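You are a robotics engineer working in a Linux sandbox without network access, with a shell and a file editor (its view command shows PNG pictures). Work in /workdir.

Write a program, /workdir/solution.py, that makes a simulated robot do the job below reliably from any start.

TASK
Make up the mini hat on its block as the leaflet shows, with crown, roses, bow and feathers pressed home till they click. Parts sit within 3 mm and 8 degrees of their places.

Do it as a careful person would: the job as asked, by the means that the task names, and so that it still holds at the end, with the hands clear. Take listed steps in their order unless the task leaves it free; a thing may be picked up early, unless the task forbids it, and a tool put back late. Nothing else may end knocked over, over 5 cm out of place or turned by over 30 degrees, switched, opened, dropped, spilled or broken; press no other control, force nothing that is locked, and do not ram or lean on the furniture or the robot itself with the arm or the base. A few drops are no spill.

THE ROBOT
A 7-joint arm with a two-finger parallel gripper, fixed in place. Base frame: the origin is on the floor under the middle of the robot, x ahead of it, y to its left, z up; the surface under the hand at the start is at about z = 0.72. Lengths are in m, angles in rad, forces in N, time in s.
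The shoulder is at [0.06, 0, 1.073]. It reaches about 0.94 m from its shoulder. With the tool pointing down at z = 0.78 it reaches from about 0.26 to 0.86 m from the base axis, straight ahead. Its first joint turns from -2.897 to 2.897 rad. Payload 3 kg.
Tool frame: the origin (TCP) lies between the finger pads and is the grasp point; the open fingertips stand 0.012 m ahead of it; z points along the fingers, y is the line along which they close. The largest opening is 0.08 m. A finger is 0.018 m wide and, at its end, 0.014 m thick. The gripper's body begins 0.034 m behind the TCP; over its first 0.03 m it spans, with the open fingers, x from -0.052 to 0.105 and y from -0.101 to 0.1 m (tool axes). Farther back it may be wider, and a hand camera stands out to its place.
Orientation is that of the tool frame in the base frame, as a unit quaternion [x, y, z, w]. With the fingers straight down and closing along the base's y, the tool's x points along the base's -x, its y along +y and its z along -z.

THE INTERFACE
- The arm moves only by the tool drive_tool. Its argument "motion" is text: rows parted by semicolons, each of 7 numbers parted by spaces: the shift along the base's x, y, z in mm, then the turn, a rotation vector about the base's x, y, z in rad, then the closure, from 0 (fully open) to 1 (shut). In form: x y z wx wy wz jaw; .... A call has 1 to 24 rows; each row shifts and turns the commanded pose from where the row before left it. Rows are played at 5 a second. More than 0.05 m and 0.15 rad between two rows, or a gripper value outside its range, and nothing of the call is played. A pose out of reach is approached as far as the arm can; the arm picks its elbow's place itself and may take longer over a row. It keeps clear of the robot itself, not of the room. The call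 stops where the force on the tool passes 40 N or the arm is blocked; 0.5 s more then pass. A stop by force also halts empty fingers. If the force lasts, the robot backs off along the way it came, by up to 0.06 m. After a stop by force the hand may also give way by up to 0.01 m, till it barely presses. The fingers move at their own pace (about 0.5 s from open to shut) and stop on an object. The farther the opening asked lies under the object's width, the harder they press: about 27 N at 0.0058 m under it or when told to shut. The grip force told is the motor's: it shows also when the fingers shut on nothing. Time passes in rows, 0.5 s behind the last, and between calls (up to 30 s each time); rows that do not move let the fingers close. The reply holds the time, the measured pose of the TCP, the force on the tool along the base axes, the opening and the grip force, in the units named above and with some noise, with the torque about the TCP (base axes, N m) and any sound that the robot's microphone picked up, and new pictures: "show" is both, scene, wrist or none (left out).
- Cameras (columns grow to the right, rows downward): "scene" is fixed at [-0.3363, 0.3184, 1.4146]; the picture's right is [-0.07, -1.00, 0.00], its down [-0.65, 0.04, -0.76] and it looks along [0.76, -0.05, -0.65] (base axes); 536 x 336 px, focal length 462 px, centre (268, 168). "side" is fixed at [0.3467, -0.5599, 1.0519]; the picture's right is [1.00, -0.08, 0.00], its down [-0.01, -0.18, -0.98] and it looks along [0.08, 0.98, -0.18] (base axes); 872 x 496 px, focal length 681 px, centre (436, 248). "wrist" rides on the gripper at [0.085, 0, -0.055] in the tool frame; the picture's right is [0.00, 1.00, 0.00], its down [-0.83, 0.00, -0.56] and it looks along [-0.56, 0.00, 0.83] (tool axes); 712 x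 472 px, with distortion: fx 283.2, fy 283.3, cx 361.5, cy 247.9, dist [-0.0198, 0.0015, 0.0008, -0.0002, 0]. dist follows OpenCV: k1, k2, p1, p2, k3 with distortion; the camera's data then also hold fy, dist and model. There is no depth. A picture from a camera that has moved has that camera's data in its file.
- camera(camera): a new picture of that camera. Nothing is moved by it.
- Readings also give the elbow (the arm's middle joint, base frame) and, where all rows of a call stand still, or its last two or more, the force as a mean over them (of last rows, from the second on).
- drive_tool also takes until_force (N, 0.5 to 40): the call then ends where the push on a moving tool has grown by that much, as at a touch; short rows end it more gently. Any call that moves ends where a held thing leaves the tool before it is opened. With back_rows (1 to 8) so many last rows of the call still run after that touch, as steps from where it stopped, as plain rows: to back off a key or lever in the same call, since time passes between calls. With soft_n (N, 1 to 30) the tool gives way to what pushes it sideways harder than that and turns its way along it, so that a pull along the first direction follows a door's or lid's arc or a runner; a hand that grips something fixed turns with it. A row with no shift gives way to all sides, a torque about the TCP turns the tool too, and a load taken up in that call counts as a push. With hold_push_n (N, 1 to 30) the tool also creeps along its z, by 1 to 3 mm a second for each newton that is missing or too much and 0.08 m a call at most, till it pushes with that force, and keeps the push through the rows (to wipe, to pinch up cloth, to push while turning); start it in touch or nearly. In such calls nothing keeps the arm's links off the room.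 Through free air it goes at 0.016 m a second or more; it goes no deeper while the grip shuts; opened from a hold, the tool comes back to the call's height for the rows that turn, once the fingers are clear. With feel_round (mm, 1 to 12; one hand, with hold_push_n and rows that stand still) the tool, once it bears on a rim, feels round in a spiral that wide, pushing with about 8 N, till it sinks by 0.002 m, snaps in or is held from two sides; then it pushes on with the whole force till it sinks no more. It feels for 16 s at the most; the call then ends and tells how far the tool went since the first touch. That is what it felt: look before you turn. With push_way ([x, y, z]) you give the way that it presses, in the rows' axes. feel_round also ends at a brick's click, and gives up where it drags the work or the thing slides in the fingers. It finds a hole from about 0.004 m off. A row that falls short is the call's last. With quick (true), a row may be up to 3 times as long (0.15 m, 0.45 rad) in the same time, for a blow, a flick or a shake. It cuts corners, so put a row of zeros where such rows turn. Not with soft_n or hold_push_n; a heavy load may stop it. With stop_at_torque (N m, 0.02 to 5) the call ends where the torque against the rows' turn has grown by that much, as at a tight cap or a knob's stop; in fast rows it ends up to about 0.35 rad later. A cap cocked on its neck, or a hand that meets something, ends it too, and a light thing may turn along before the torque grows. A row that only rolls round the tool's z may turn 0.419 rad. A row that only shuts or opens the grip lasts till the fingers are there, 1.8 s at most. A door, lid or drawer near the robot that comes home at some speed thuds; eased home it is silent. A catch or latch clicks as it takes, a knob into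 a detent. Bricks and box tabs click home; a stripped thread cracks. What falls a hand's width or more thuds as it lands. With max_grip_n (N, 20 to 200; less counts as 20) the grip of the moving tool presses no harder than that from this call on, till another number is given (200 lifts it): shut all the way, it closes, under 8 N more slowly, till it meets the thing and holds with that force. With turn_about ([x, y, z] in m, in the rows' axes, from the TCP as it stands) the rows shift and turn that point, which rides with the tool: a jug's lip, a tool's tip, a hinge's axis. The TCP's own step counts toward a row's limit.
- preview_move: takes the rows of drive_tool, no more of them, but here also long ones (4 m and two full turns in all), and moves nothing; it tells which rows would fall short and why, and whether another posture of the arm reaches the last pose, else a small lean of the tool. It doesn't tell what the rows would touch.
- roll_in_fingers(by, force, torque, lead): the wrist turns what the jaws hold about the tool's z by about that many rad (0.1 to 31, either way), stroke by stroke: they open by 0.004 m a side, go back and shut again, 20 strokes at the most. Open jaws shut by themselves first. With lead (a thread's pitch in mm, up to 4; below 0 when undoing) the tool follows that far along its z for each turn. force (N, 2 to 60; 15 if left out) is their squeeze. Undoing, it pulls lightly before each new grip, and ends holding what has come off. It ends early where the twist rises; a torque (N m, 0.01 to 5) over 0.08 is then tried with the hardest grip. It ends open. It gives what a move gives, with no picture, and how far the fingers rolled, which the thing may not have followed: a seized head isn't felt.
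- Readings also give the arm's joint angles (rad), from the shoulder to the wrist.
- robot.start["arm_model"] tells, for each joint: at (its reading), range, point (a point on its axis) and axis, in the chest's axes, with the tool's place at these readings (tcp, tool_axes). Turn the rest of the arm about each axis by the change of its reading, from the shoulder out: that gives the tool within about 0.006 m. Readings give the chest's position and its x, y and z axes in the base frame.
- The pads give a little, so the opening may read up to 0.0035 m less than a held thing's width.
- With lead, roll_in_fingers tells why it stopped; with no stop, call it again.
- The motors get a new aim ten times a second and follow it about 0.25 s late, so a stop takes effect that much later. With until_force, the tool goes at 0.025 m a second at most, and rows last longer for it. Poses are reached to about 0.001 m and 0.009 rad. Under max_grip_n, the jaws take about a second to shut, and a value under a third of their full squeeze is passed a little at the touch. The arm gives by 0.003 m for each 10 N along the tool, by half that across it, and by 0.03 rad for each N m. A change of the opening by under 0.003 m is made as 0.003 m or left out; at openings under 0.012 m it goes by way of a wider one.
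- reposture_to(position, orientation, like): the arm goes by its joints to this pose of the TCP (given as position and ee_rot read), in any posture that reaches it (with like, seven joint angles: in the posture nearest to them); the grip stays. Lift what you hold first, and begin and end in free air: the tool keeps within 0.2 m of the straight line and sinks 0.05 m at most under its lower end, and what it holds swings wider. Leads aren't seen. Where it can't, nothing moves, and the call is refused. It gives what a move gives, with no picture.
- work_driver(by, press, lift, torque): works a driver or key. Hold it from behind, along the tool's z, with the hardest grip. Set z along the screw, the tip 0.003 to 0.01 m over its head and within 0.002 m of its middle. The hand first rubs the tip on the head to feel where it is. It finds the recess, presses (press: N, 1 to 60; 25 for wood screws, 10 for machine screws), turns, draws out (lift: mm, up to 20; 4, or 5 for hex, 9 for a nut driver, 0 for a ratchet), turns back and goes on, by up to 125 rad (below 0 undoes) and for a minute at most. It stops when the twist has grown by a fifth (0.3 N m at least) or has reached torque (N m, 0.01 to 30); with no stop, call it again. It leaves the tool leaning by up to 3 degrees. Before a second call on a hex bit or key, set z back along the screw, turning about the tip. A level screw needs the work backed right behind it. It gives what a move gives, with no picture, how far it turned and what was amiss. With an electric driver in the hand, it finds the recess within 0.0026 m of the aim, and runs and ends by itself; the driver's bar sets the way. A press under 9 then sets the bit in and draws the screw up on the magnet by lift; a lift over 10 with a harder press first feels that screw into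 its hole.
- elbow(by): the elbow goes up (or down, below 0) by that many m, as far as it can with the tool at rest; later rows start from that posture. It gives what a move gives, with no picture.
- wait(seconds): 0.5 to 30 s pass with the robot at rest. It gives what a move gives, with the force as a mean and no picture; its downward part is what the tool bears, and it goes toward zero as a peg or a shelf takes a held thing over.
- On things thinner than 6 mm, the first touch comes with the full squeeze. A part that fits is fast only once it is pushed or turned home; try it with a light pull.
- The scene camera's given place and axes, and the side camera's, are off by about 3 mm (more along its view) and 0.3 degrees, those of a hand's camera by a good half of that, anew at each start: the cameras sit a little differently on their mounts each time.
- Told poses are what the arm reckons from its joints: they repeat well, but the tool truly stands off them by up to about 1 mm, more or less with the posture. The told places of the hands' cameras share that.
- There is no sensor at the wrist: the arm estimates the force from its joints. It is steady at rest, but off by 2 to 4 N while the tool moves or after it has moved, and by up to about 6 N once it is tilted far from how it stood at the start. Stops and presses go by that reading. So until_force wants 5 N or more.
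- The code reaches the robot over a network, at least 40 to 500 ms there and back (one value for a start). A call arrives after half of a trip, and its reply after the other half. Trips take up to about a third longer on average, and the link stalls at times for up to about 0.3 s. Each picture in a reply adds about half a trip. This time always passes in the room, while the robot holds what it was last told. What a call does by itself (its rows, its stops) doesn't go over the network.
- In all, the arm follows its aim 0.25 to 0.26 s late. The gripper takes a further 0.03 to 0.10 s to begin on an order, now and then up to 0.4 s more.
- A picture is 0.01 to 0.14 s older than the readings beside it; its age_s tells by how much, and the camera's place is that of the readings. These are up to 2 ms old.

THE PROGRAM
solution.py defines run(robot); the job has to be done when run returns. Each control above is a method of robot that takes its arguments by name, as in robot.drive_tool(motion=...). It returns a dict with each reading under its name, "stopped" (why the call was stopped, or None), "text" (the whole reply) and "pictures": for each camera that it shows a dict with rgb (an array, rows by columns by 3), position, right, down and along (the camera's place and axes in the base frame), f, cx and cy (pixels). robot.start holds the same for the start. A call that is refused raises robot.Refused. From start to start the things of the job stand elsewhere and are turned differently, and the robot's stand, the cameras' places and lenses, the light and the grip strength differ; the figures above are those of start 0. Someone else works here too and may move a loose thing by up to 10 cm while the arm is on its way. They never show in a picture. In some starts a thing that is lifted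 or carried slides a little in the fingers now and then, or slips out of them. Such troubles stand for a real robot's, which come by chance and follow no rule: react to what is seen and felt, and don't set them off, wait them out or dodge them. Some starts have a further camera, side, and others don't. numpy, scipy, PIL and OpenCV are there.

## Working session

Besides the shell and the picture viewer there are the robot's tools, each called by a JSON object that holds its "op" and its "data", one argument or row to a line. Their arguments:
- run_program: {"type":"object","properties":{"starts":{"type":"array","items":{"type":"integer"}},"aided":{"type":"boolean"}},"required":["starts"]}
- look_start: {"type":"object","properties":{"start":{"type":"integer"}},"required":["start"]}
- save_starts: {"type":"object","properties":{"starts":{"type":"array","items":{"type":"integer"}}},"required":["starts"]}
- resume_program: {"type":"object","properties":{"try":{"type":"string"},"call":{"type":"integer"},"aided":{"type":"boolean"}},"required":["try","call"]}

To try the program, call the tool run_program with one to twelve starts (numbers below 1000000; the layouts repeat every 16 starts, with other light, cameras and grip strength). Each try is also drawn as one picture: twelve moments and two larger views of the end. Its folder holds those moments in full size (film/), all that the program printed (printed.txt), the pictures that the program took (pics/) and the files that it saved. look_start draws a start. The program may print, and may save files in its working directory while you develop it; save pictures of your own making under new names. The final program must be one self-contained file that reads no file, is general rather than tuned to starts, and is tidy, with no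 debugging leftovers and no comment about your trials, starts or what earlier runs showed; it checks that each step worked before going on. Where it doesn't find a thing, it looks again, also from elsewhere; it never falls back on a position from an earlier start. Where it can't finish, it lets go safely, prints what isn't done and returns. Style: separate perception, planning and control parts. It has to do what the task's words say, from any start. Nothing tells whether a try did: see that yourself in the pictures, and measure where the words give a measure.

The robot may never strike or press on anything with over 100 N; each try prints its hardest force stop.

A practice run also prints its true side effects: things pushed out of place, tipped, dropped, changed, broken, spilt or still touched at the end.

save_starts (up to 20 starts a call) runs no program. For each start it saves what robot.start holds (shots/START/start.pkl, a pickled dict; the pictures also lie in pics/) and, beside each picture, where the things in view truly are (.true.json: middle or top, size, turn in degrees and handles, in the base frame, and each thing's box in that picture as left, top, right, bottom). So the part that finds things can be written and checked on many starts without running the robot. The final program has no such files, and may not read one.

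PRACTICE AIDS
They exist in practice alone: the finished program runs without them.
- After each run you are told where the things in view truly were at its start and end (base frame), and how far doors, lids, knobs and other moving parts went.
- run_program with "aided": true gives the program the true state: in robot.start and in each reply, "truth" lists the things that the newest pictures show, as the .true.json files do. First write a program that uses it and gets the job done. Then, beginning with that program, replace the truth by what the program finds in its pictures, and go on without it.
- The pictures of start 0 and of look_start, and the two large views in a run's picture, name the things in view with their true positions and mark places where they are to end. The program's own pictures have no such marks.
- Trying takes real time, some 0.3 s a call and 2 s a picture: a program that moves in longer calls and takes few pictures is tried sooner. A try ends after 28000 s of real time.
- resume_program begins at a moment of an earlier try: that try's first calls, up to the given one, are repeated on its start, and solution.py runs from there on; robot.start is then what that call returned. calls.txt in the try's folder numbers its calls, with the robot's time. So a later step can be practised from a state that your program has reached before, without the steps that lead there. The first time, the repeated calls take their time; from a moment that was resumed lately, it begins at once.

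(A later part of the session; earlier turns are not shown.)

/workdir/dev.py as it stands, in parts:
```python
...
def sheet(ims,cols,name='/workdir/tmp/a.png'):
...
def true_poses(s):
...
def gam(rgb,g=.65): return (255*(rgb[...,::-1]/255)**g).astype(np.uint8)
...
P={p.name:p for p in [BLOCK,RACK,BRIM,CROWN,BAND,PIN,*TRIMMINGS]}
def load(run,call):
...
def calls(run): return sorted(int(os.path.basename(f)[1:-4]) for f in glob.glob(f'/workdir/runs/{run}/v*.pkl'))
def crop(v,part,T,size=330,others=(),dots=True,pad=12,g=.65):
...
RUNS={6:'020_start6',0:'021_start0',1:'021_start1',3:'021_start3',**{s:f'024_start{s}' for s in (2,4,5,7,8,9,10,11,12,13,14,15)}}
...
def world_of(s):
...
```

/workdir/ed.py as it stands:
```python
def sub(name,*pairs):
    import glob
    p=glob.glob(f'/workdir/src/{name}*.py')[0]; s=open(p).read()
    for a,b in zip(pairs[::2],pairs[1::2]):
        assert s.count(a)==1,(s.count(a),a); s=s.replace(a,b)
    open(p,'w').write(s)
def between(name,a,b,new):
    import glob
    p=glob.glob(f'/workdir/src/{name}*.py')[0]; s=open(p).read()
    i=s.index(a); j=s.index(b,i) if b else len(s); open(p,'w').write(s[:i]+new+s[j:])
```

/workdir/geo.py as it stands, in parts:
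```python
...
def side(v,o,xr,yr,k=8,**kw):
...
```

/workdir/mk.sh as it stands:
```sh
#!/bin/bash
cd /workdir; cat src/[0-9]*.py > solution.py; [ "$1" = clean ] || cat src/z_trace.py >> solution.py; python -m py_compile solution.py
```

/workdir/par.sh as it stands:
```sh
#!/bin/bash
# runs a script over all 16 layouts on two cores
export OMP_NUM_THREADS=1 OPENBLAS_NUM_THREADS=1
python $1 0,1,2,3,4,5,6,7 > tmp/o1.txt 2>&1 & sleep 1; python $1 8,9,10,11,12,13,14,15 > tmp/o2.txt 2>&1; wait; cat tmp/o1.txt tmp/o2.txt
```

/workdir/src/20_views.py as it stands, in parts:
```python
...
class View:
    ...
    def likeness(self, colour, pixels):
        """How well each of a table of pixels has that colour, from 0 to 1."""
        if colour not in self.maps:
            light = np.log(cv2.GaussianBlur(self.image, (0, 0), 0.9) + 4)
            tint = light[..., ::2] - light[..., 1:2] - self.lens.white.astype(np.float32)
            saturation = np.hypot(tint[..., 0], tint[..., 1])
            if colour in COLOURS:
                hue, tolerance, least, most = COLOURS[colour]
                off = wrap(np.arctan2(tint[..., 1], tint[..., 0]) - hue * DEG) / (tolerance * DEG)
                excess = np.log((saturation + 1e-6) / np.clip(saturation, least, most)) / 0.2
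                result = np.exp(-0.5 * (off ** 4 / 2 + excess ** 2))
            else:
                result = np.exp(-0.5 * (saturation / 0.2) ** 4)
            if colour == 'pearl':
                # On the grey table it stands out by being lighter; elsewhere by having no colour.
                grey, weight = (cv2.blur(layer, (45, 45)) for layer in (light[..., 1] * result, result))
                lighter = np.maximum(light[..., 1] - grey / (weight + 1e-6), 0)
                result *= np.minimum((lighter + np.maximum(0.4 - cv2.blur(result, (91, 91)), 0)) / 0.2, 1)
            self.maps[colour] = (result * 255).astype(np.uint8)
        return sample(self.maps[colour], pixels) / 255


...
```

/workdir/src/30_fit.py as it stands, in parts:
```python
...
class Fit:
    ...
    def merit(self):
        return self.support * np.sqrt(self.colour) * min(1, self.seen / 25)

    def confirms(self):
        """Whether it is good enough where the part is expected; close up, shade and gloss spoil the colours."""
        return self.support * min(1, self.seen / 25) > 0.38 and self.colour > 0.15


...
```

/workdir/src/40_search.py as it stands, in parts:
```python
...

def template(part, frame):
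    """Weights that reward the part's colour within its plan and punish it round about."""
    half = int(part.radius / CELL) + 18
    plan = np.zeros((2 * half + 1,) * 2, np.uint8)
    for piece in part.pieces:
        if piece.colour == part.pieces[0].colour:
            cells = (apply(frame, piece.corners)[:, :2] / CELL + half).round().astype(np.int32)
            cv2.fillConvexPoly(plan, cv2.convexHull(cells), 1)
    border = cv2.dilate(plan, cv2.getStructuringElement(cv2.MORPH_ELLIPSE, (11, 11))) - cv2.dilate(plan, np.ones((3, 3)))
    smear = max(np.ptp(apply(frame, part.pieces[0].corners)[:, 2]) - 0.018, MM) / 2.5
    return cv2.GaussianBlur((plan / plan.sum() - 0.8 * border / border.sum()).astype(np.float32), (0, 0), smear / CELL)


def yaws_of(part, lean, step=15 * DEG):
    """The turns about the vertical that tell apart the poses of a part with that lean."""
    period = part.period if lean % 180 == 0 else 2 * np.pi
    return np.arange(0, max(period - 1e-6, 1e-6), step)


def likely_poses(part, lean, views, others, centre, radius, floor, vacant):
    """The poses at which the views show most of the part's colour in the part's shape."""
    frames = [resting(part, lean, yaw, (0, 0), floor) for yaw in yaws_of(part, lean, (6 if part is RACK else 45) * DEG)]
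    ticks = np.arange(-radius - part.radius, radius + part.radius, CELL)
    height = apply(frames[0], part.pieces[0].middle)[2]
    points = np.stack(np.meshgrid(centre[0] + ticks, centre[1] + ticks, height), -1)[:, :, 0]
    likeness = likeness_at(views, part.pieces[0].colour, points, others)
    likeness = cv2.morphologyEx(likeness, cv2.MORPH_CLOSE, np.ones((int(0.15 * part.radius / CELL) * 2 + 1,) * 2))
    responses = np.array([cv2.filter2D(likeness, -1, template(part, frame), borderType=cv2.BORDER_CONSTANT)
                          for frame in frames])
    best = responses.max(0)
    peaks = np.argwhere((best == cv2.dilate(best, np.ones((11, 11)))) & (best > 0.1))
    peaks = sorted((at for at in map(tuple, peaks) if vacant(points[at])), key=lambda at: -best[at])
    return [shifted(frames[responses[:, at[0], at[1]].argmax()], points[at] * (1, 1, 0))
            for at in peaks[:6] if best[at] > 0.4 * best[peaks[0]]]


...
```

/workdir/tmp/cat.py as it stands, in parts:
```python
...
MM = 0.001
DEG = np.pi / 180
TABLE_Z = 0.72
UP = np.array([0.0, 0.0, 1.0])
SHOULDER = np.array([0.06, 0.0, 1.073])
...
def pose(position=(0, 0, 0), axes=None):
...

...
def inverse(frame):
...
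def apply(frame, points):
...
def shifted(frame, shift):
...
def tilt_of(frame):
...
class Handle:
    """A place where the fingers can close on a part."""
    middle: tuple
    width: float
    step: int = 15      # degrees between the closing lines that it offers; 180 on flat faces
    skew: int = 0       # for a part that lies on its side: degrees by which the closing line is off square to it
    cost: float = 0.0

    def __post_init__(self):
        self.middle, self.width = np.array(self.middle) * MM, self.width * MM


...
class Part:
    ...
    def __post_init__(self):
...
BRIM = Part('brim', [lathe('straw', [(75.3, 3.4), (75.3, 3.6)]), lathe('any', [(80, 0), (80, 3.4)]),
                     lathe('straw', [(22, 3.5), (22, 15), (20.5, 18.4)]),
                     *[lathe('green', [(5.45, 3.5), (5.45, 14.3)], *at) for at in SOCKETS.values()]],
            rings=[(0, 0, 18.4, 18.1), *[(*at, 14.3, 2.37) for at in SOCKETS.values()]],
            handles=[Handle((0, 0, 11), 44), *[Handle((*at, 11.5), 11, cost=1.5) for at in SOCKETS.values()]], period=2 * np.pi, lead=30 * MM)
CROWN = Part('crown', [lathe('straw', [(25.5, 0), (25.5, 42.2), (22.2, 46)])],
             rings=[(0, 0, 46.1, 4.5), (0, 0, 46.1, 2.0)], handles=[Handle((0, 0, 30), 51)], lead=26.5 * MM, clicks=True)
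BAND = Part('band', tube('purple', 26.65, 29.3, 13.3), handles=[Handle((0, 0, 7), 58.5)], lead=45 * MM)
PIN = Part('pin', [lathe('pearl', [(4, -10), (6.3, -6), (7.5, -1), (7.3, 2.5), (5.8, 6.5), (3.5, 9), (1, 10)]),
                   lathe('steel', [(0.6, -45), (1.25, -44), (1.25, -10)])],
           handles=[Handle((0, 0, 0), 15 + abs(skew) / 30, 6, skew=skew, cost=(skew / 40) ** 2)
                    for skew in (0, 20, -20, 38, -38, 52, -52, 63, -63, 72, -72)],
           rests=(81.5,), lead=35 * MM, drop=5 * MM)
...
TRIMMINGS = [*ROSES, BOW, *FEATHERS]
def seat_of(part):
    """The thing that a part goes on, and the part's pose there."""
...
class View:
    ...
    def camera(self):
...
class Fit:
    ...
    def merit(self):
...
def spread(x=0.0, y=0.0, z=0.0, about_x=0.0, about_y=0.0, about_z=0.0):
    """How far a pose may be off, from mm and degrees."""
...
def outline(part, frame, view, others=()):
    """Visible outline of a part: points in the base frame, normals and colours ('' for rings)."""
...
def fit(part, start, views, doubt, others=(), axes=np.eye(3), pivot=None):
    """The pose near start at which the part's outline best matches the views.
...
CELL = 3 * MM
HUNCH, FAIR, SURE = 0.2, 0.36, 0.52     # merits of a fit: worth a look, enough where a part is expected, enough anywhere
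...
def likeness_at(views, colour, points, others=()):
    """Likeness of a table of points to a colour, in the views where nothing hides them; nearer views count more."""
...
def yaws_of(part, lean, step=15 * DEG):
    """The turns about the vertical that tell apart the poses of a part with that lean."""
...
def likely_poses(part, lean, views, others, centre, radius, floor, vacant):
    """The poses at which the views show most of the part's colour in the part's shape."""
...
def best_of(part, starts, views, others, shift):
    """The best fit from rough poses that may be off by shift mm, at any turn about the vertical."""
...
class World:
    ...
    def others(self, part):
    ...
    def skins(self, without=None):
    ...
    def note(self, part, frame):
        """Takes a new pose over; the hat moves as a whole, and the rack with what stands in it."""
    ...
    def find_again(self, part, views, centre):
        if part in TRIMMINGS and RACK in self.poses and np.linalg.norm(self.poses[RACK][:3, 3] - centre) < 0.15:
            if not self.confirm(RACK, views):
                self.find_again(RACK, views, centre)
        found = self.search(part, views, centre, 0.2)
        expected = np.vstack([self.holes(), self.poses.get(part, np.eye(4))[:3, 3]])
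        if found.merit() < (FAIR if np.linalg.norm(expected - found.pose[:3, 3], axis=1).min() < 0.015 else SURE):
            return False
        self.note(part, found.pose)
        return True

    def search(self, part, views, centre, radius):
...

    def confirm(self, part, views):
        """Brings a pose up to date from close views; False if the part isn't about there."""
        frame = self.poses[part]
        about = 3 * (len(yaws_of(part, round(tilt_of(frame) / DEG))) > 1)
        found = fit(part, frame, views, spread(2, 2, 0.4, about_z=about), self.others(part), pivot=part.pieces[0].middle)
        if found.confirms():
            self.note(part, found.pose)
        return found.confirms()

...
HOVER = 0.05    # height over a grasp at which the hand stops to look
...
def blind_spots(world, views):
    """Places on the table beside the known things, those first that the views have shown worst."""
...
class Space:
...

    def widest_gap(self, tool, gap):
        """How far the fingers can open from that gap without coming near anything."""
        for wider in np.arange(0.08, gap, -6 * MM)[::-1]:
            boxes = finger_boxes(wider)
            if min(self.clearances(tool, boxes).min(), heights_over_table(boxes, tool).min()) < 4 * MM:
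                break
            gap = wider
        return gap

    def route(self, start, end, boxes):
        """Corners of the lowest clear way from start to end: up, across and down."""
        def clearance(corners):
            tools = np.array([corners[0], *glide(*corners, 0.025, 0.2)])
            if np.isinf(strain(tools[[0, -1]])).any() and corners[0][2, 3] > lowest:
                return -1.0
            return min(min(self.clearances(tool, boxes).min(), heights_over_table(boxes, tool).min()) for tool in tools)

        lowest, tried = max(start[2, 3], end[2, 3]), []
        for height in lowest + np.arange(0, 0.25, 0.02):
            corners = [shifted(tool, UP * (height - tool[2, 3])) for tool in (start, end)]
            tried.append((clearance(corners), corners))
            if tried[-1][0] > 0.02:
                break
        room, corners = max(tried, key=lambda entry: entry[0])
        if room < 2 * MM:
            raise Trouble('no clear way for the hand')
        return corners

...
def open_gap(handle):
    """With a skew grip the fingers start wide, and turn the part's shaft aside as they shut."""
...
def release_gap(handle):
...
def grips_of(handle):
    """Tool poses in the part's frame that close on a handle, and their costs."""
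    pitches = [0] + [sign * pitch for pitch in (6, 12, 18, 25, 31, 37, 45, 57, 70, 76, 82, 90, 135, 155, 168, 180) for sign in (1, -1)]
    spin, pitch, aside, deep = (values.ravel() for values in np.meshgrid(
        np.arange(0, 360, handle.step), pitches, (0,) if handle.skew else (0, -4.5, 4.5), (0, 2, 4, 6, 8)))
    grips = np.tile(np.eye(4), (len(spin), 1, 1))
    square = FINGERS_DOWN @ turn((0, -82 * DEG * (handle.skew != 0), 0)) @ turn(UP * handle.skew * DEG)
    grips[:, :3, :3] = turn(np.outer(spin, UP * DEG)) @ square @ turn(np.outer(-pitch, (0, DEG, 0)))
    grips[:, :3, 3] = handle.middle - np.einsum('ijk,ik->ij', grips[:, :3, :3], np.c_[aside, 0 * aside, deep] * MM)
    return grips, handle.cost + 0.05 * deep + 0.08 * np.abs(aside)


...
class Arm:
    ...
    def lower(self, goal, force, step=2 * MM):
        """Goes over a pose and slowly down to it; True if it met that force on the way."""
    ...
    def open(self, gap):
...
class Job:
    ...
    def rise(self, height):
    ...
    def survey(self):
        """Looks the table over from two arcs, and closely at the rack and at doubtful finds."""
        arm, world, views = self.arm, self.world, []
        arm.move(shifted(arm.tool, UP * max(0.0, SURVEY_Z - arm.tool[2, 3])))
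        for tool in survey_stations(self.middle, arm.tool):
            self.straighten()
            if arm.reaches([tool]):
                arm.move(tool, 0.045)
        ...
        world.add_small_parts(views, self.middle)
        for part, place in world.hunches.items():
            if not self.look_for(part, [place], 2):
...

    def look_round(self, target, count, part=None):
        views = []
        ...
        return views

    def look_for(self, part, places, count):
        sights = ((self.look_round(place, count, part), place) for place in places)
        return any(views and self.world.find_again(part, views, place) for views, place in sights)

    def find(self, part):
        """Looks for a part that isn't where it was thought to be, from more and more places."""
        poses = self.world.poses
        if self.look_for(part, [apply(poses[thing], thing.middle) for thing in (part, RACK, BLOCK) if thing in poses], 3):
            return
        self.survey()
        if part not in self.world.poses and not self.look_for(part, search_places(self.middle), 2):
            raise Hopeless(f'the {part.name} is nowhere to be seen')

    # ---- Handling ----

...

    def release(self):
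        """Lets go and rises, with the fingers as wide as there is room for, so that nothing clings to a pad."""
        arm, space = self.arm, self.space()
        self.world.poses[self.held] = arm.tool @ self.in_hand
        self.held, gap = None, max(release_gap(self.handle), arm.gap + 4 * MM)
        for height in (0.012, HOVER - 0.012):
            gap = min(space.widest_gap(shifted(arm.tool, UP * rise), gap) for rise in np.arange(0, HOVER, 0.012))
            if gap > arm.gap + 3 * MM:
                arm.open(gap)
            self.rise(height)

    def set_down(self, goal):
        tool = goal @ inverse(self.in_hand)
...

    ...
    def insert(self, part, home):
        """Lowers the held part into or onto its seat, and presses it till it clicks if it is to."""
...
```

```bash
cd /workdir && grep -n "search pin\|> find\|> survey\|> stage\|plan pin\|confirm pin\|held pin" runs/026_start29/log.txt | cut -c1-150 | sed -n '8,50p'; cat > tmp/k2.py <<'E'
import sys; sys.path.insert(0,'.')
from dev import *
r='026_start29'; T=true_poses(13)[ 'pin']; TP=true_poses(13); ims=[]
oth=[(P[n],F) for n,F in TP.items() if n!='pin']
for c in calls(r)[:32]:
    v=load(r,c); n=len(outline(PIN,T,v,oth)[0])
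    if n>12: ims.append(crop(v,PIN,T,250,oth,dots=False,pad=25)); print(c,n,'%.2f'%np.linalg.norm(v.camera[:3,3]-T[:3,3]),end='; ')
sheet(ims,5)
E
python tmp/k2.py
```

```text
104:  search pin [774.0 191.3 727.7 y40.7 t81.5] m0.37 (4.5s)
110:  search pin [257.2 233.7 727.7 y-15.1 t81.5] m0.31 (5.3s)
244:  plan pink rose cost 0.5 h[ 0.  0. 11.] grip [0. 0. 6.] at [628.1 188.5 781.2 y33 l0] to [499.5 293.6 779.6 y47 l0] (0.9s)
249:  confirm pink rose True [628.4 187.9 764.2 y-39.1 t0.0] m0.60(s0.63 c0.92 n55) err(0.4 -0.1 0.2) true y-39 t0 (0.1s)
256:  held pink rose m0.48(s0.62 c0.62 n61) d[-0.1 -0.4 -0.3] r[-0.1 -0.4 -0. ]; m0.64(s0.81 c0.64 n59) d[-0.1  0.  -0.3] r[-3.6 -1.1 -0.1]; err(0.9 0
262:  held pink rose m0.76(s0.81 c0.87 n59) d[ 0.2 -0.1  0. ] r[-0.1 -0.1  0. ]; m0.74(s0.80 c0.87 n59) d[ 0.1 -0.1  0.1] r[-0.5 -0.2  0.2]; err(1.1 0
420:> find pin
428:  search pin [872.5 415.1 727.7 y-147.7 t81.5] m0.25 (5.0s)
440:  search pin [432.4 121.9 727.7 y19.6 t81.5] m0.31 (3.6s)
441:> survey
496:  search pin [379.9 -104.5 727.7 y-147.2 t81.5] m0.30 (5.4s)
506:  search pin [473.0 123.3 727.7 y127.3 t81.5] m0.33 (2.5s)
514:  search pin [612.7 389.9 727.7 y101.8 t81.5] m0.40 (3.6s)
524:  search pin [810.5 503.1 727.7 y-4.9 t81.5] m0.44 (3.1s)
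534:  search pin [522.0 252.3 727.7 y-134.9 t81.5] m0.33 (3.6s)
544:  search pin [777.4 177.8 727.7 y57.0 t81.5] m0.35 (3.7s)
550:  search pin [396.2 170.3 727.7 y35.8 t81.5] m0.36 (3.8s)
556:  search pin [342.1 220.0 727.7 y140.8 t81.5] m0.35 (3.8s)
561:  search pin [308.1 292.7 727.7 y-39.5 t81.5] m0.46 (4.6s)
571:  search pin [786.7 575.9 727.7 y-38.9 t81.5] m0.49 (2.5s)
577:  search pin [403.4 88.8 727.7 y157.4 t81.5] m0.37 (4.2s)
584:  search pin [319.9 28.3 727.7 y83.9 t81.5] m0.41 (4.8s)
595:  search pin [272.8 151.4 727.7 y46.2 t81.5] m0.49 (3.8s)
600:  search pin [491.6 639.5 727.7 y138.3 t81.5] m0.45 (3.8s)
609:  search pin [792.4 275.3 727.7 y112.4 t81.5] m0.46 (4.0s)
619:  search pin [302.2 -101.1 727.7 y81.8 t81.5] m0.36 (4.6s)
633:  search pin [124.0 362.1 727.7 y174.6 t81.5] m0.46 (2.3s)
643:  search pin [202.8 910.0 727.7 y149.2 t81.5] m0.37 (4.2s)
648:  search pin [792.3 275.6 727.7 y113.6 t81.5] m0.61 (3.9s)
650:> stage pin
651:  plan pin cost 8.6 h[0. 0. 0.] grip [0. 0. 8.] at [792.3 275.5 735.7 y41 l1] to [304.3 508.2 735.7 y34 l1] (0.4s)
656:  confirm pin True [792.6 275.8 727.7 y113.1 t81.5] m0.84(s0.88 c0.92 n65) err(0.4 0.8 0.1) true y-156 t82 (0.1s)
663:  held pin m0.16(s0.16 c0.89 n73) d[-1.1 -0.  -0.3] r[ 0.   0.5 -0.5]; m0.39(s0.43 c0.81 n91) d[1.8 0.1 1.7] r[ -1.8 -13.4   5.9]; err(6.1 3.5 -4.
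675:  confirm pin True [304.4 504.5 727.2 y146.5 t81.2] m0.45(s0.47 c0.91 n81) err(0.8 3.9 -0.5) true y-132 t82 (0.1s)
677:> stage pin
678:  plan pin cost 5.6 h[0. 0. 0.] grip [0. 0. 8.] at [304.5 504.5 735.2 y82 l1] to [343.7 457.6 735.7 y62 l1] (0.3s)
683:  confirm pin True [304.8 503.8 727.1 y140.4 t81.2] m0.53(s0.59 c0.83 n84) err(0.1 1.8 -0.6) true y-132 t82 (0.1s)
690:  held pin m0.61(s0.67 c0.84 n90) d[0.1 0.1 0. ] r[-0.   0.8  3.6]; m0.62(s0.67 c0.85 n89) d[ 0.5  0.2 -0.5] r[-0.3  2.2  3.4]; err(-0.6 0.5 -0.0)
701:  confirm pin True [344.4 457.6 727.6 y119.8 t81.3] m0.67(s0.73 c0.85 n84) err(-0.0 0.5 -0.0) true y-148 t82 (0.1s)
702:  plan pin cost 4.7 h[0. 0. 0.] grip [-5.  0.  8.] at [343.3 459.7 736.5 y61 l44] to [529.1 327.6 816.1 y62 l37] (0.4s)
706:  confirm pin True [344.5 457.7 727.6 y120.7 t81.3] m0.84(s0.87 c0.95 n75) err(0.2 0.8 -0.0) true y-148 t82 (0.1s)
713:  held pin m0.82(s0.85 c0.92 n86) d[ 0.  -0.1  0.2] r[ 0.   0.9 -1. ]; m0.86(s0.89 c0.93 n85) d[-1.  -0.   0.9] r[ 0.3  1.4 -0.7]; err(-0.2 0.9 -0
719:  held pin m0.54(s0.69 c0.60 n85) d[0.3 0.1 0.1] r[-0.   2.1  1.1]; m0.57(s0.73 c0.60 n85) d[-0.3  0.   0.6] r[-0.3  3.2  0.7]; err(0.6 -0.7 0.1) 
52 22 0.36; 55 22 0.33; 76 32 0.28; 81 48 0.26; 85 44 0.24; 88 21 0.41; 105 19 0.46; 
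```

View /workdir/tmp/a.png

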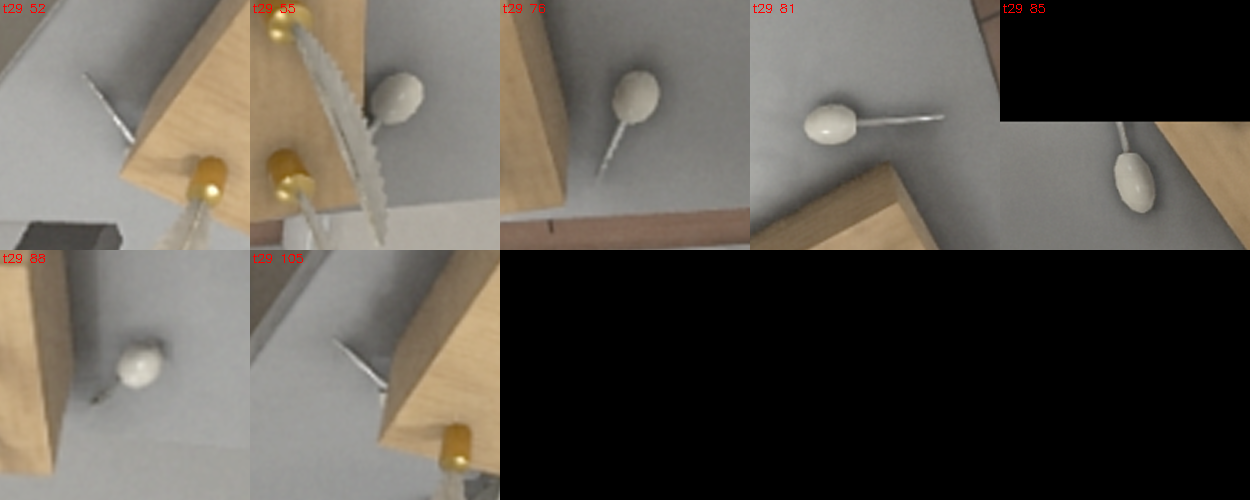

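```bash
cd /workdir && sed -n 84,104p runs/026_start29/log.txt | grep "wrist\|search" | cut -c1-70; cat > tmp/k3.py <<'E'
import sys; sys.path.insert(0,'.')
from dev import *
r='026_start29'; T=true_poses(13)['pin']; vs=[load(r,c) for c in (81,85)]; w=vs[0].world
W=pickle.load(open(f'runs/{r}/world.pkl','rb')); w.clutter=W['clutter']
oth=w.others(PIN); c=T[:3,3]
taken=cKDTree(np.vstack([w.skins(PIN),w.clutter])[:,:2]); print('vacant',taken.query(c[:2])[0])
st=likely_poses(PIN,81.5,vs,oth,c,.2,TABLE_Z,lambda p:taken.query(p[:2])[0]>.005 and .26<np.linalg.norm((p-SHOULDER)[:2])<.95)
print([(s[:2,3]*1000).round() for s in st],c)
f=best_of(PIN,[T],vs,oth,6); print(f.merit(),f.support,f.colour,f.seen,f.pose[:3,3]*1000)
ticks=np.arange(-.2,.2,CELL); pts=np.stack(np.meshgrid(c[0]+ticks,c[1]+ticks,.7275),-1)[:,:,0]
L=likeness_at(vs,'pearl',pts,oth); ims=[cv2.cvtColor(cv2.resize((L*255).astype(np.uint8)[::-1],(472,472),interpolation=0),cv2.COLOR_GRAY2BGR)]
for v in vs: ims+= [gam(v.rgb),cv2.cvtColor(v.maps['pearl'],cv2.COLOR_GRAY2BGR)]
sheet([cv2.resize(i,None,fx=.7,fy=.7) for i in ims[1:]+ims[:1]],3)
E
python tmp/k3.py
```

```text
   #95 188s [129.5 470.8 897.1 y-0 l0] F [-0.2, 0.6, -1.2] g79.9 q0.42
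   #98 192s [201.8 506.5 897.0 y78 l0] F [-0.5, 1.2, -1.1] g79.9 q0.48
  search pin [159.8 336.1 727.7 y78.2 t81.5] m0.35 (4.4s)
   #105 209s [643.8 2.1 897.2 y77 l0] F [-0.3, 1.9, -0.7] g79.9 q-0.51
   #109 215s [660.0 69.5 918.1 y180 l0] F [-0.1, 1.0, 0.0] g79.9 q-0.1
  search pin [774.0 191.3 727.7 y40.7 t81.5] m0.37 (4.5s)
vacant 0.025374227783719918
[array([659.,  68.]), array([659.,  68.]), array([574., 274.]), array([612., 334.]), array([612., 334.]), array([596., 379.])] [0.79 0.27 0.73]
0.7582448128852921 0.8438825085655934 0.8073371283997471 93 [792.17 275.67 727.5 ]
```

View /workdir/tmp/a.png

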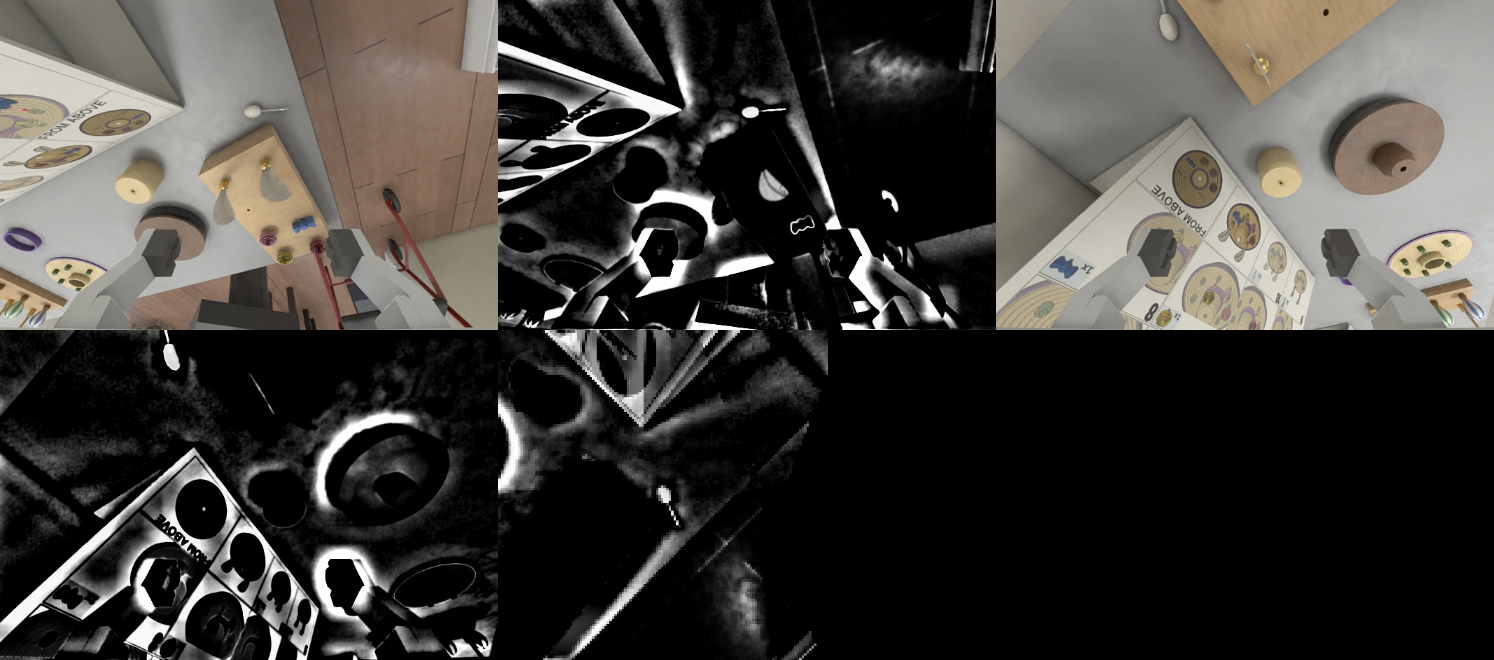

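```bash
cd /workdir && cp src/40_search.py tmp/40_old.py && python - <<'E'
from ed import *
between('40',"def template(part","def yaws_of",'''def response(likeness, part, frame):
    """For each cell, by how much the likeness within the part's plan exceeds that on its brightest side."""
    half = int(part.radius / CELL) + 18
    plan = np.zeros((2 * half + 1,) * 2, np.uint8)
    for piece in part.pieces:
        if piece.colour == part.pieces[0].colour:
            cells = (apply(frame, piece.corners)[:, :2] / CELL + half).round().astype(np.int32)
            cv2.fillConvexPoly(plan, cv2.convexHull(cells), 1)
    border = cv2.dilate(plan, cv2.getStructuringElement(cv2.MORPH_ELLIPSE, (11, 11))) - cv2.dilate(plan, np.ones((3, 3)))
    smear = max(np.ptp(apply(frame, part.pieces[0].corners)[:, 2]) - 0.018, MM) / 2.5
    sides = np.floor(np.arctan2(*(np.indices(plan.shape) - half)) / (60 * DEG)) % 6
    inside, *outside = (cv2.filter2D(likeness, -1, cv2.GaussianBlur(area / area.sum(), (0, 0), smear / CELL))
                        for area in [plan] + [border * (sides == side) for side in range(6)])
    return inside - 0.4 * (np.max(outside, 0) + np.mean(outside, 0))


''')
sub('40',"""    responses = np.array([cv2.filter2D(likeness, -1, template(part, frame), borderType=cv2.BORDER_CONSTANT)
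                          for frame in frames])
""","""    responses = np.array([response(likeness, part, frame) for frame in frames])
""")
E
cat > tmp/k4.py <<'E'
import sys; sys.path.insert(0,'.')
from dev import *
import dev
old=dict(vars(dev)); src=open('tmp/40_old.py').read(); exec(src,old)
R=[]
for r,s in [(v,k) for k,v in RUNS.items()]+[('026_start%d'%k,k%16) for k in (18,20,23,24,26,29)]:
    if s not in list(map(int,sys.argv[1].split(','))): continue
    TP=true_poses(s); T=TP['pin']; c=T[:3,3]; w=world_of(s); w.poses.pop(PIN); oth=w.others(PIN)
    taken=cKDTree(np.vstack([w.skins(PIN),w.clutter])[:,:2]); vac=lambda p:taken.query(p[:2])[0]>.005 and .26<np.linalg.norm((p-SHOULDER)[:2])<.95
    vs=[v for v in (load(r,k) for k in calls(r)[:30]) if not v.d['seated'] and not v.d['held']]
    vs=[v for v in vs if len(outline(PIN,T,v,oth)[0])>20]; out=[]
    for pair in list(zip(vs[::2],vs[1::2]))[-5:]:
        k=[]
        for f in (old['likely_poses'],likely_poses):
            st=f(PIN,81.5,pair,oth,c+(.04,-.03,0),.2,TABLE_Z,vac); d=[np.linalg.norm(x[:2,3]-c[:2])<.012 for x in st]; k.append(str(d.index(True)) if any(d) else '-')
        out.append('>'.join(k))
    print(r,out,flush=True)
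E
./par.sh tmp/k4.py
```

```text
020_start6 ['0>0', '0>0', '0>0', '0>0', '1>1']
021_start0 ['0>0', '0>0', '2>1', '0>0', '3>2']
021_start1 ['0>0', '1>0', '5>2', '1>0']
021_start3 ['0>0', '0>0', '0>0', '2>0', '5>0']
024_start2 ['2>1', '0>1', '->0', '->2']
024_start4 ['0>0', '0>0', '->2', '->-']
024_start5 ['1>0', '0>0', '0>0', '->3', '->5']
024_start7 ['0>0', '0>0', '->2', '->-', '->1']
026_start18 ['0>0', '2>1', '5>3', '5>2', '->-']
026_start20 ['0>0', '0>0', '->2', '->-']
026_start23 ['5>3', '->-', '->4', '->-', '->-']
024_start8 ['0>0', '0>0', '2>1']
024_start9 ['0>0', '0>0']
024_start10 ['0>0', '0>0', '0>0', '4>1', '->1']
024_start11 ['0>0', '0>0']
024_start12 ['0>0', '0>0', '0>0', '2>0', '2>0']
024_start13 ['5>0']
024_start14 ['0>0', '0>0']
024_start15 ['0>0', '0>0', '0>0', '4>0', '1>1']
026_start24 ['0>0', '0>0', '3>2', '2>1']
026_start26 ['0>0', '0>0', '0>0', '4>0', '0>0']
026_start29 ['->-', '5>3', '0>0']
```

```bash
cd /workdir && cp src/20_views.py tmp/20_old.py && python - <<'E'
from ed import *
between('20',"                grey, weight = (cv2.blur","                result *= np.minimum",'''                chequer = np.indices(result.shape).sum(0) % 2 * 255
                greys = np.where(result > 0.5, light[..., 1] * 45, chequer).astype(np.uint8)
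                lighter = np.maximum(light[..., 1] - cv2.medianBlur(greys, 61) / 45 - 0.04, 0)
''')
s=open('tmp/k4.py').read().replace("for f in (old['likely_poses'],likely_poses)","for f in (likely_poses,)").replace("out.append('>'.join(k))","ff=fit(PIN,T,pair,spread(1.5,1.5,about_z=3),oth); out.append(k[0]+' c%.1f'%ff.colour)"); open('tmp/k4.py','w').write(s)
E
./par.sh tmp/k4.py
```

```text
020_start6 ['0 c0.9', '0 c0.9', '0 c1.0', '0 c0.8', '0 c0.8']
021_start0 ['0 c0.9', '0 c1.0', '0 c1.0', '0 c0.8', '0 c0.6']
021_start1 ['0 c1.0', '0 c1.0', '0 c0.8', '0 c0.8']
021_start3 ['0 c0.9', '0 c0.9', '0 c0.8', '0 c0.8', '0 c0.7']
024_start2 ['0 c0.8', '0 c1.0', '0 c0.7', '1 c0.7']
024_start4 ['0 c0.8', '0 c1.0', '1 c0.9', '2 c0.7']
024_start5 ['0 c0.8', '0 c1.0', '0 c1.0', '1 c0.8', '1 c0.8']
024_start7 ['0 c1.0', '0 c1.0', '0 c0.8', '0 c0.8', '0 c0.8']
026_start18 ['0 c1.0', '0 c0.9', '0 c0.7', '1 c0.7', '2 c0.8']
026_start20 ['0 c0.8', '0 c1.0', '1 c0.9', '2 c0.8']
026_start23 ['1 c0.8', '1 c0.8', '0 c0.8', '- c0.6', '- c0.4']
024_start8 ['0 c1.0', '0 c0.9', '1 c0.8']
024_start9 ['0 c0.8', '0 c0.9']
024_start10 ['0 c1.0', '0 c1.0', '0 c1.0', '0 c0.8', '0 c0.8']
024_start11 ['0 c0.9', '0 c0.9']
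024_start12 ['0 c1.0', '0 c0.9', '0 c0.9', '0 c0.9', '0 c0.8']
024_start13 ['1 c0.6']
024_start14 ['0 c0.8', '0 c0.8']
024_start15 ['0 c0.9', '0 c1.0', '0 c0.8', '0 c0.8', '0 c0.8']
026_start24 ['0 c1.0', '0 c0.9', '0 c0.8', '0 c0.9']
026_start26 ['0 c1.0', '0 c0.9', '0 c0.9', '0 c0.8', '0 c0.8']
026_start29 ['2 c0.7', '2 c0.8', '0 c0.7']
```

```bash
cd /workdir && python - <<'E'
from ed import *
sub('10',"    cost: float = 0.0\n\n    def __post_init__(self):\n        self.middle, self.width","    slant: int = 0      # degrees by which the fingers had better be pitched\n    cost: float = 0.0\n\n    def __post_init__(self):\n        self.middle, self.width",
"handles=[Handle((0, 0, 30), 51)]","handles=[Handle((0, 0, 31), 51, slant=18)]",
"CROWN = Part(","# Pads that are upright on the crown's thin wall can wedge in it, so it is held aslant.\nCROWN = Part(")
between('50',"    def widest_gap","    def route","")
sub('50',"0.05 * deep + 0.08 * np.abs(aside)","0.05 * deep + 0.08 * np.abs(aside) + 4 * (np.abs(pitch) < handle.slant)")
between('70',"    def release(self)","    def set_down",'''    def release(self):
        arm, part, tool = self.arm, self.held, self.arm.tool
        self.world.poses[part], self.held = tool @ self.in_hand, None
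        arm.open(max(open_gap(self.handle) if part is CROWN else release_gap(self.handle), arm.gap + 4 * MM))
        if part is CROWN and abs((inverse(tool) @ arm.tool)[1, 3]) > 2 * MM:
            # The hand is drawn aside: a pad clings, and is stripped off downward.
            arm.lower(shifted(arm.tool, -UP * 0.011), 30)
        self.rise(HOVER)

''')
sub('30','''    def confirms(self):
        """Whether it is good enough where the part is expected; close up, shade and gloss spoil the colours."""
        return self.support * min(1, self.seen / 25) > 0.38 and self.colour > 0.15
''','')
sub('30',"        return self.support * np.sqrt(self.colour) * min(1, self.seen / 25)\n\n\n\n","        return self.support * np.sqrt(self.colour) * min(1, self.seen / 25)\n\n\n")
between('40',"    def confirm(self",None,'''    def sighted(self, part, start, views, shift, rise):
        """The pose of a part that should be within some mm of start; None if the views don't bear that out."""
        about = 3 * (len(yaws_of(part, round(tilt_of(start) / DEG))) > 1)
        found = Fit(start)
        for wider in (1, 3):
            if found.merit() < SURE:
                doubt = spread(shift * wider, shift * wider, rise, about_z=about * wider ** 0.5)
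                other = fit(part, start, views, doubt, self.others(part), pivot=part.pieces[0].middle)
                found = other if other.merit() > found.merit() + 0.05 else found
        # Close up, shade and gloss spoil the colours of small parts; plain parts have to show a clear outline.
        support, colour = (0.39, 0.45) if part is BRIM else (0.39, 0.15) if part in (PIN, *TRIMMINGS) else (0.49, 0.3)
        return found.pose if found.support * min(1, found.seen / 25) > support and found.colour > colour else None

    def confirm(self, part, views):
        """Brings a pose up to date from close views; False if the part isn't about there."""
        found = self.sighted(part, self.poses[part], views, 2, 0.4)
        if found is not None:
            self.note(part, found)
        return found is not None

    def confirm_seated(self, part, views):
        """Whether a part that was let go at its seat now sits there."""
        base, seat = seat_of(part)
        seat = self.poses[base] @ seat
        found = self.sighted(part, shifted(self.poses[part], UP * (seat - self.poses[part])[2, 3]), views, 0.8, 3)
        off = np.full(3, np.inf) if found is None else (found - seat)[:3, 3]
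        if abs(off[2]) < 3 * MM and np.linalg.norm(off) < 0.012:
            if part in (BRIM, CROWN):
                # These fit snugly, so they show where the block has been pushed to.
                self.note(base, shifted(self.poses[base], off * (1, 1, 0)))
            self.poses[part] = shifted(found, -UP * off[2])
            self.seated.append(part)
        return part in self.seated
''')
sub('40',"""        if found.merit() < (FAIR if np.linalg.norm(expected - found.pose[:3, 3], axis=1).min() < 0.015 else SURE):
            return False
""","""        if found.merit() < (FAIR if np.linalg.norm(expected - found.pose[:3, 3], axis=1).min() < 0.015 else SURE):
            if found.merit() > FAIR:
                self.hunches[part] = apply(found.pose, part.middle)
            return False
""")
between('70',"        for part, place in world.hunches.items():","    def look_round",'''        for part in list(world.hunches):
            if not self.look_for(part, [world.hunches.pop(part)], 2):
                world.poses.pop(part, None)
        for part in (CROWN, BAND, PIN):
            if part not in world.poses:
                self.look_for(part, blind_spots(world, views), 2)

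''')
between('70',"    def look_for","    def find(self",'''    def look_for(self, part, places, count):
        """Looks at one place after the other, and straight at a doubtful find, till the part is found."""
        def found_at(place):
            views = self.look_round(place, count, part)
            return bool(views) and self.world.find_again(part, views, place)

        hunches = self.world.hunches
        for place in places:
            hunches.pop(part, None)
            if found_at(place) or part in hunches and found_at(hunches.pop(part)):
                return True
        return False

''')
E
grep -n "def merit" -A4 src/30_fit.py; ./par.sh tmp/s2.py; ./par.sh tmp/p5.py
```

```text
14:    def merit(self):
15-        return self.support * np.sqrt(self.colour) * min(1, self.seen / 25)
16-
17-
18-def spread(x=0.0, y=0.0, z=0.0, about_x=0.0, about_y=0.0, about_z=0.0):
 0 n14+4 [yellow rose e1 m0.51 s0.52] [pin e0 m0.69 s0.71] 34s 347MB
 1 n14+4 [pin e1 m0.71 s0.79] 42s 426MB
 2 n14+4 [pin e2 m0.29 s0.33] 37s 454MB
 3 n14+4 [red rose e1 m0.48 s0.52] [pink rose e1 m0.46 s0.49] [pin e0 m0.63 s0.69] 39s 454MB
 4 n14+4 [pin e1 m0.70 s0.75] 39s 484MB
 5 n14+4 [pin e0 m0.64 s0.70] 40s 484MB
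 6 n14+4 [pin e0 m0.66 s0.72] 39s 484MB
 7 n14+4 [right feather e2 m0.45 s0.52] [pin e1 m0.65 s0.71] 44s 488MB
 8 n14+4 [pin e1 m0.64 s0.71] 38s 426MB
 9 n12+4 [yellow rose e1 m0.47 s0.48] [pin e0 m0.63 s0.68] 35s 426MB
10 n14+4 [pin e1 m0.65 s0.71] 39s 436MB
11 n14+4 [crown e4 m0.61 s0.64] [band e1 m0.47 s0.49] [pin e1 m0.67 s0.69] 34s 479MB
12 n14+4 [pin e1 m0.63 s0.67] 35s 479MB
13 n14+4 [band e3 m0.63 s0.63] [pin e1 m0.48 s0.57] 40s 487MB
14 n14+4 [band e4 m0.67 s0.68] [pink rose e3 m0.50 s0.56] [pin e2 m0.66 s0.74] 37s 487MB
15 n14+4 [pin e1 m0.65 s0.71] 44s 487MB
 0  1.0   1.0   1.0   1.0   [pin c6.5 r0.61 y190 t37 > r0.38 y-61 t45] 4s
 1  1.0   0.9   0.9   0.9   NO pin 5s
 2  0.9   0.9   0.9   0.9   NO pin 5s
 3  1.2   1.3   1.3   1.7s  NO pin 6s
 4  2.7s  2.7s  1.5   1.5   NO pin 7s
 5  0.9   1.7   2.1s  2.7s  NO pin 6s
 6  2.8s  2.8s  2.8s  2.8s  NO pin 7s
 7  1.9s  3.6s  4.8s  4.8s  NO band NO pin 10s
 8  2.0   2.0   1.4   1.4   NO pin 6s
 9  --    --    --    --    NO pin 4s
10  5.4s  5.2s  5.2s  5.2s  NO pin 7s
11  --    --    --    3.2s  NO pin 7s
12  2.9s  2.9s  2.9s  2.9s  [brim c4.3 r0.82 y-2 t12 > r0.57 y16 t12] NO pin 6s
13  --    --    --    5.1s  NO pin 7s
14  --    --    --    3.8s  NO pin 8s
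15  3.3s  3.3s  3.3s  3.4s  NO pin 8s
```

```bash
cd /workdir && grep -n "slant" src/[0-9]*.py | cut -c1-150 && grep -n "def sighted\|def found_at\|def response" src/[0-9]*.py && ./mk.sh && echo built && ls runs | tail -2
```

```text
src/10_models.py:45:    slant: int = 0      # degrees by which the fingers had better be pitched
src/10_models.py:138:# Pads that are upright on the crown's thin wall can wedge in it, so it is held aslant.
src/10_models.py:140:             rings=[(0, 0, 46.1, 4.5), (0, 0, 46.1, 2.0)], handles=[Handle((0, 0, 31), 51, slant=18)], lead=26.5 * MM, clicks=Tru
src/50_plan.py:227:    return grips, handle.cost + 0.05 * deep + 0.08 * np.abs(aside) + 4 * (np.abs(pitch) < handle.slant)
src/40_search.py:29:def response(likeness, part, frame):
src/40_search.py:266:    def sighted(self, part, start, views, shift, rise):
src/70_job.py:115:        def found_at(place):
built
031_start20
032_start20
```

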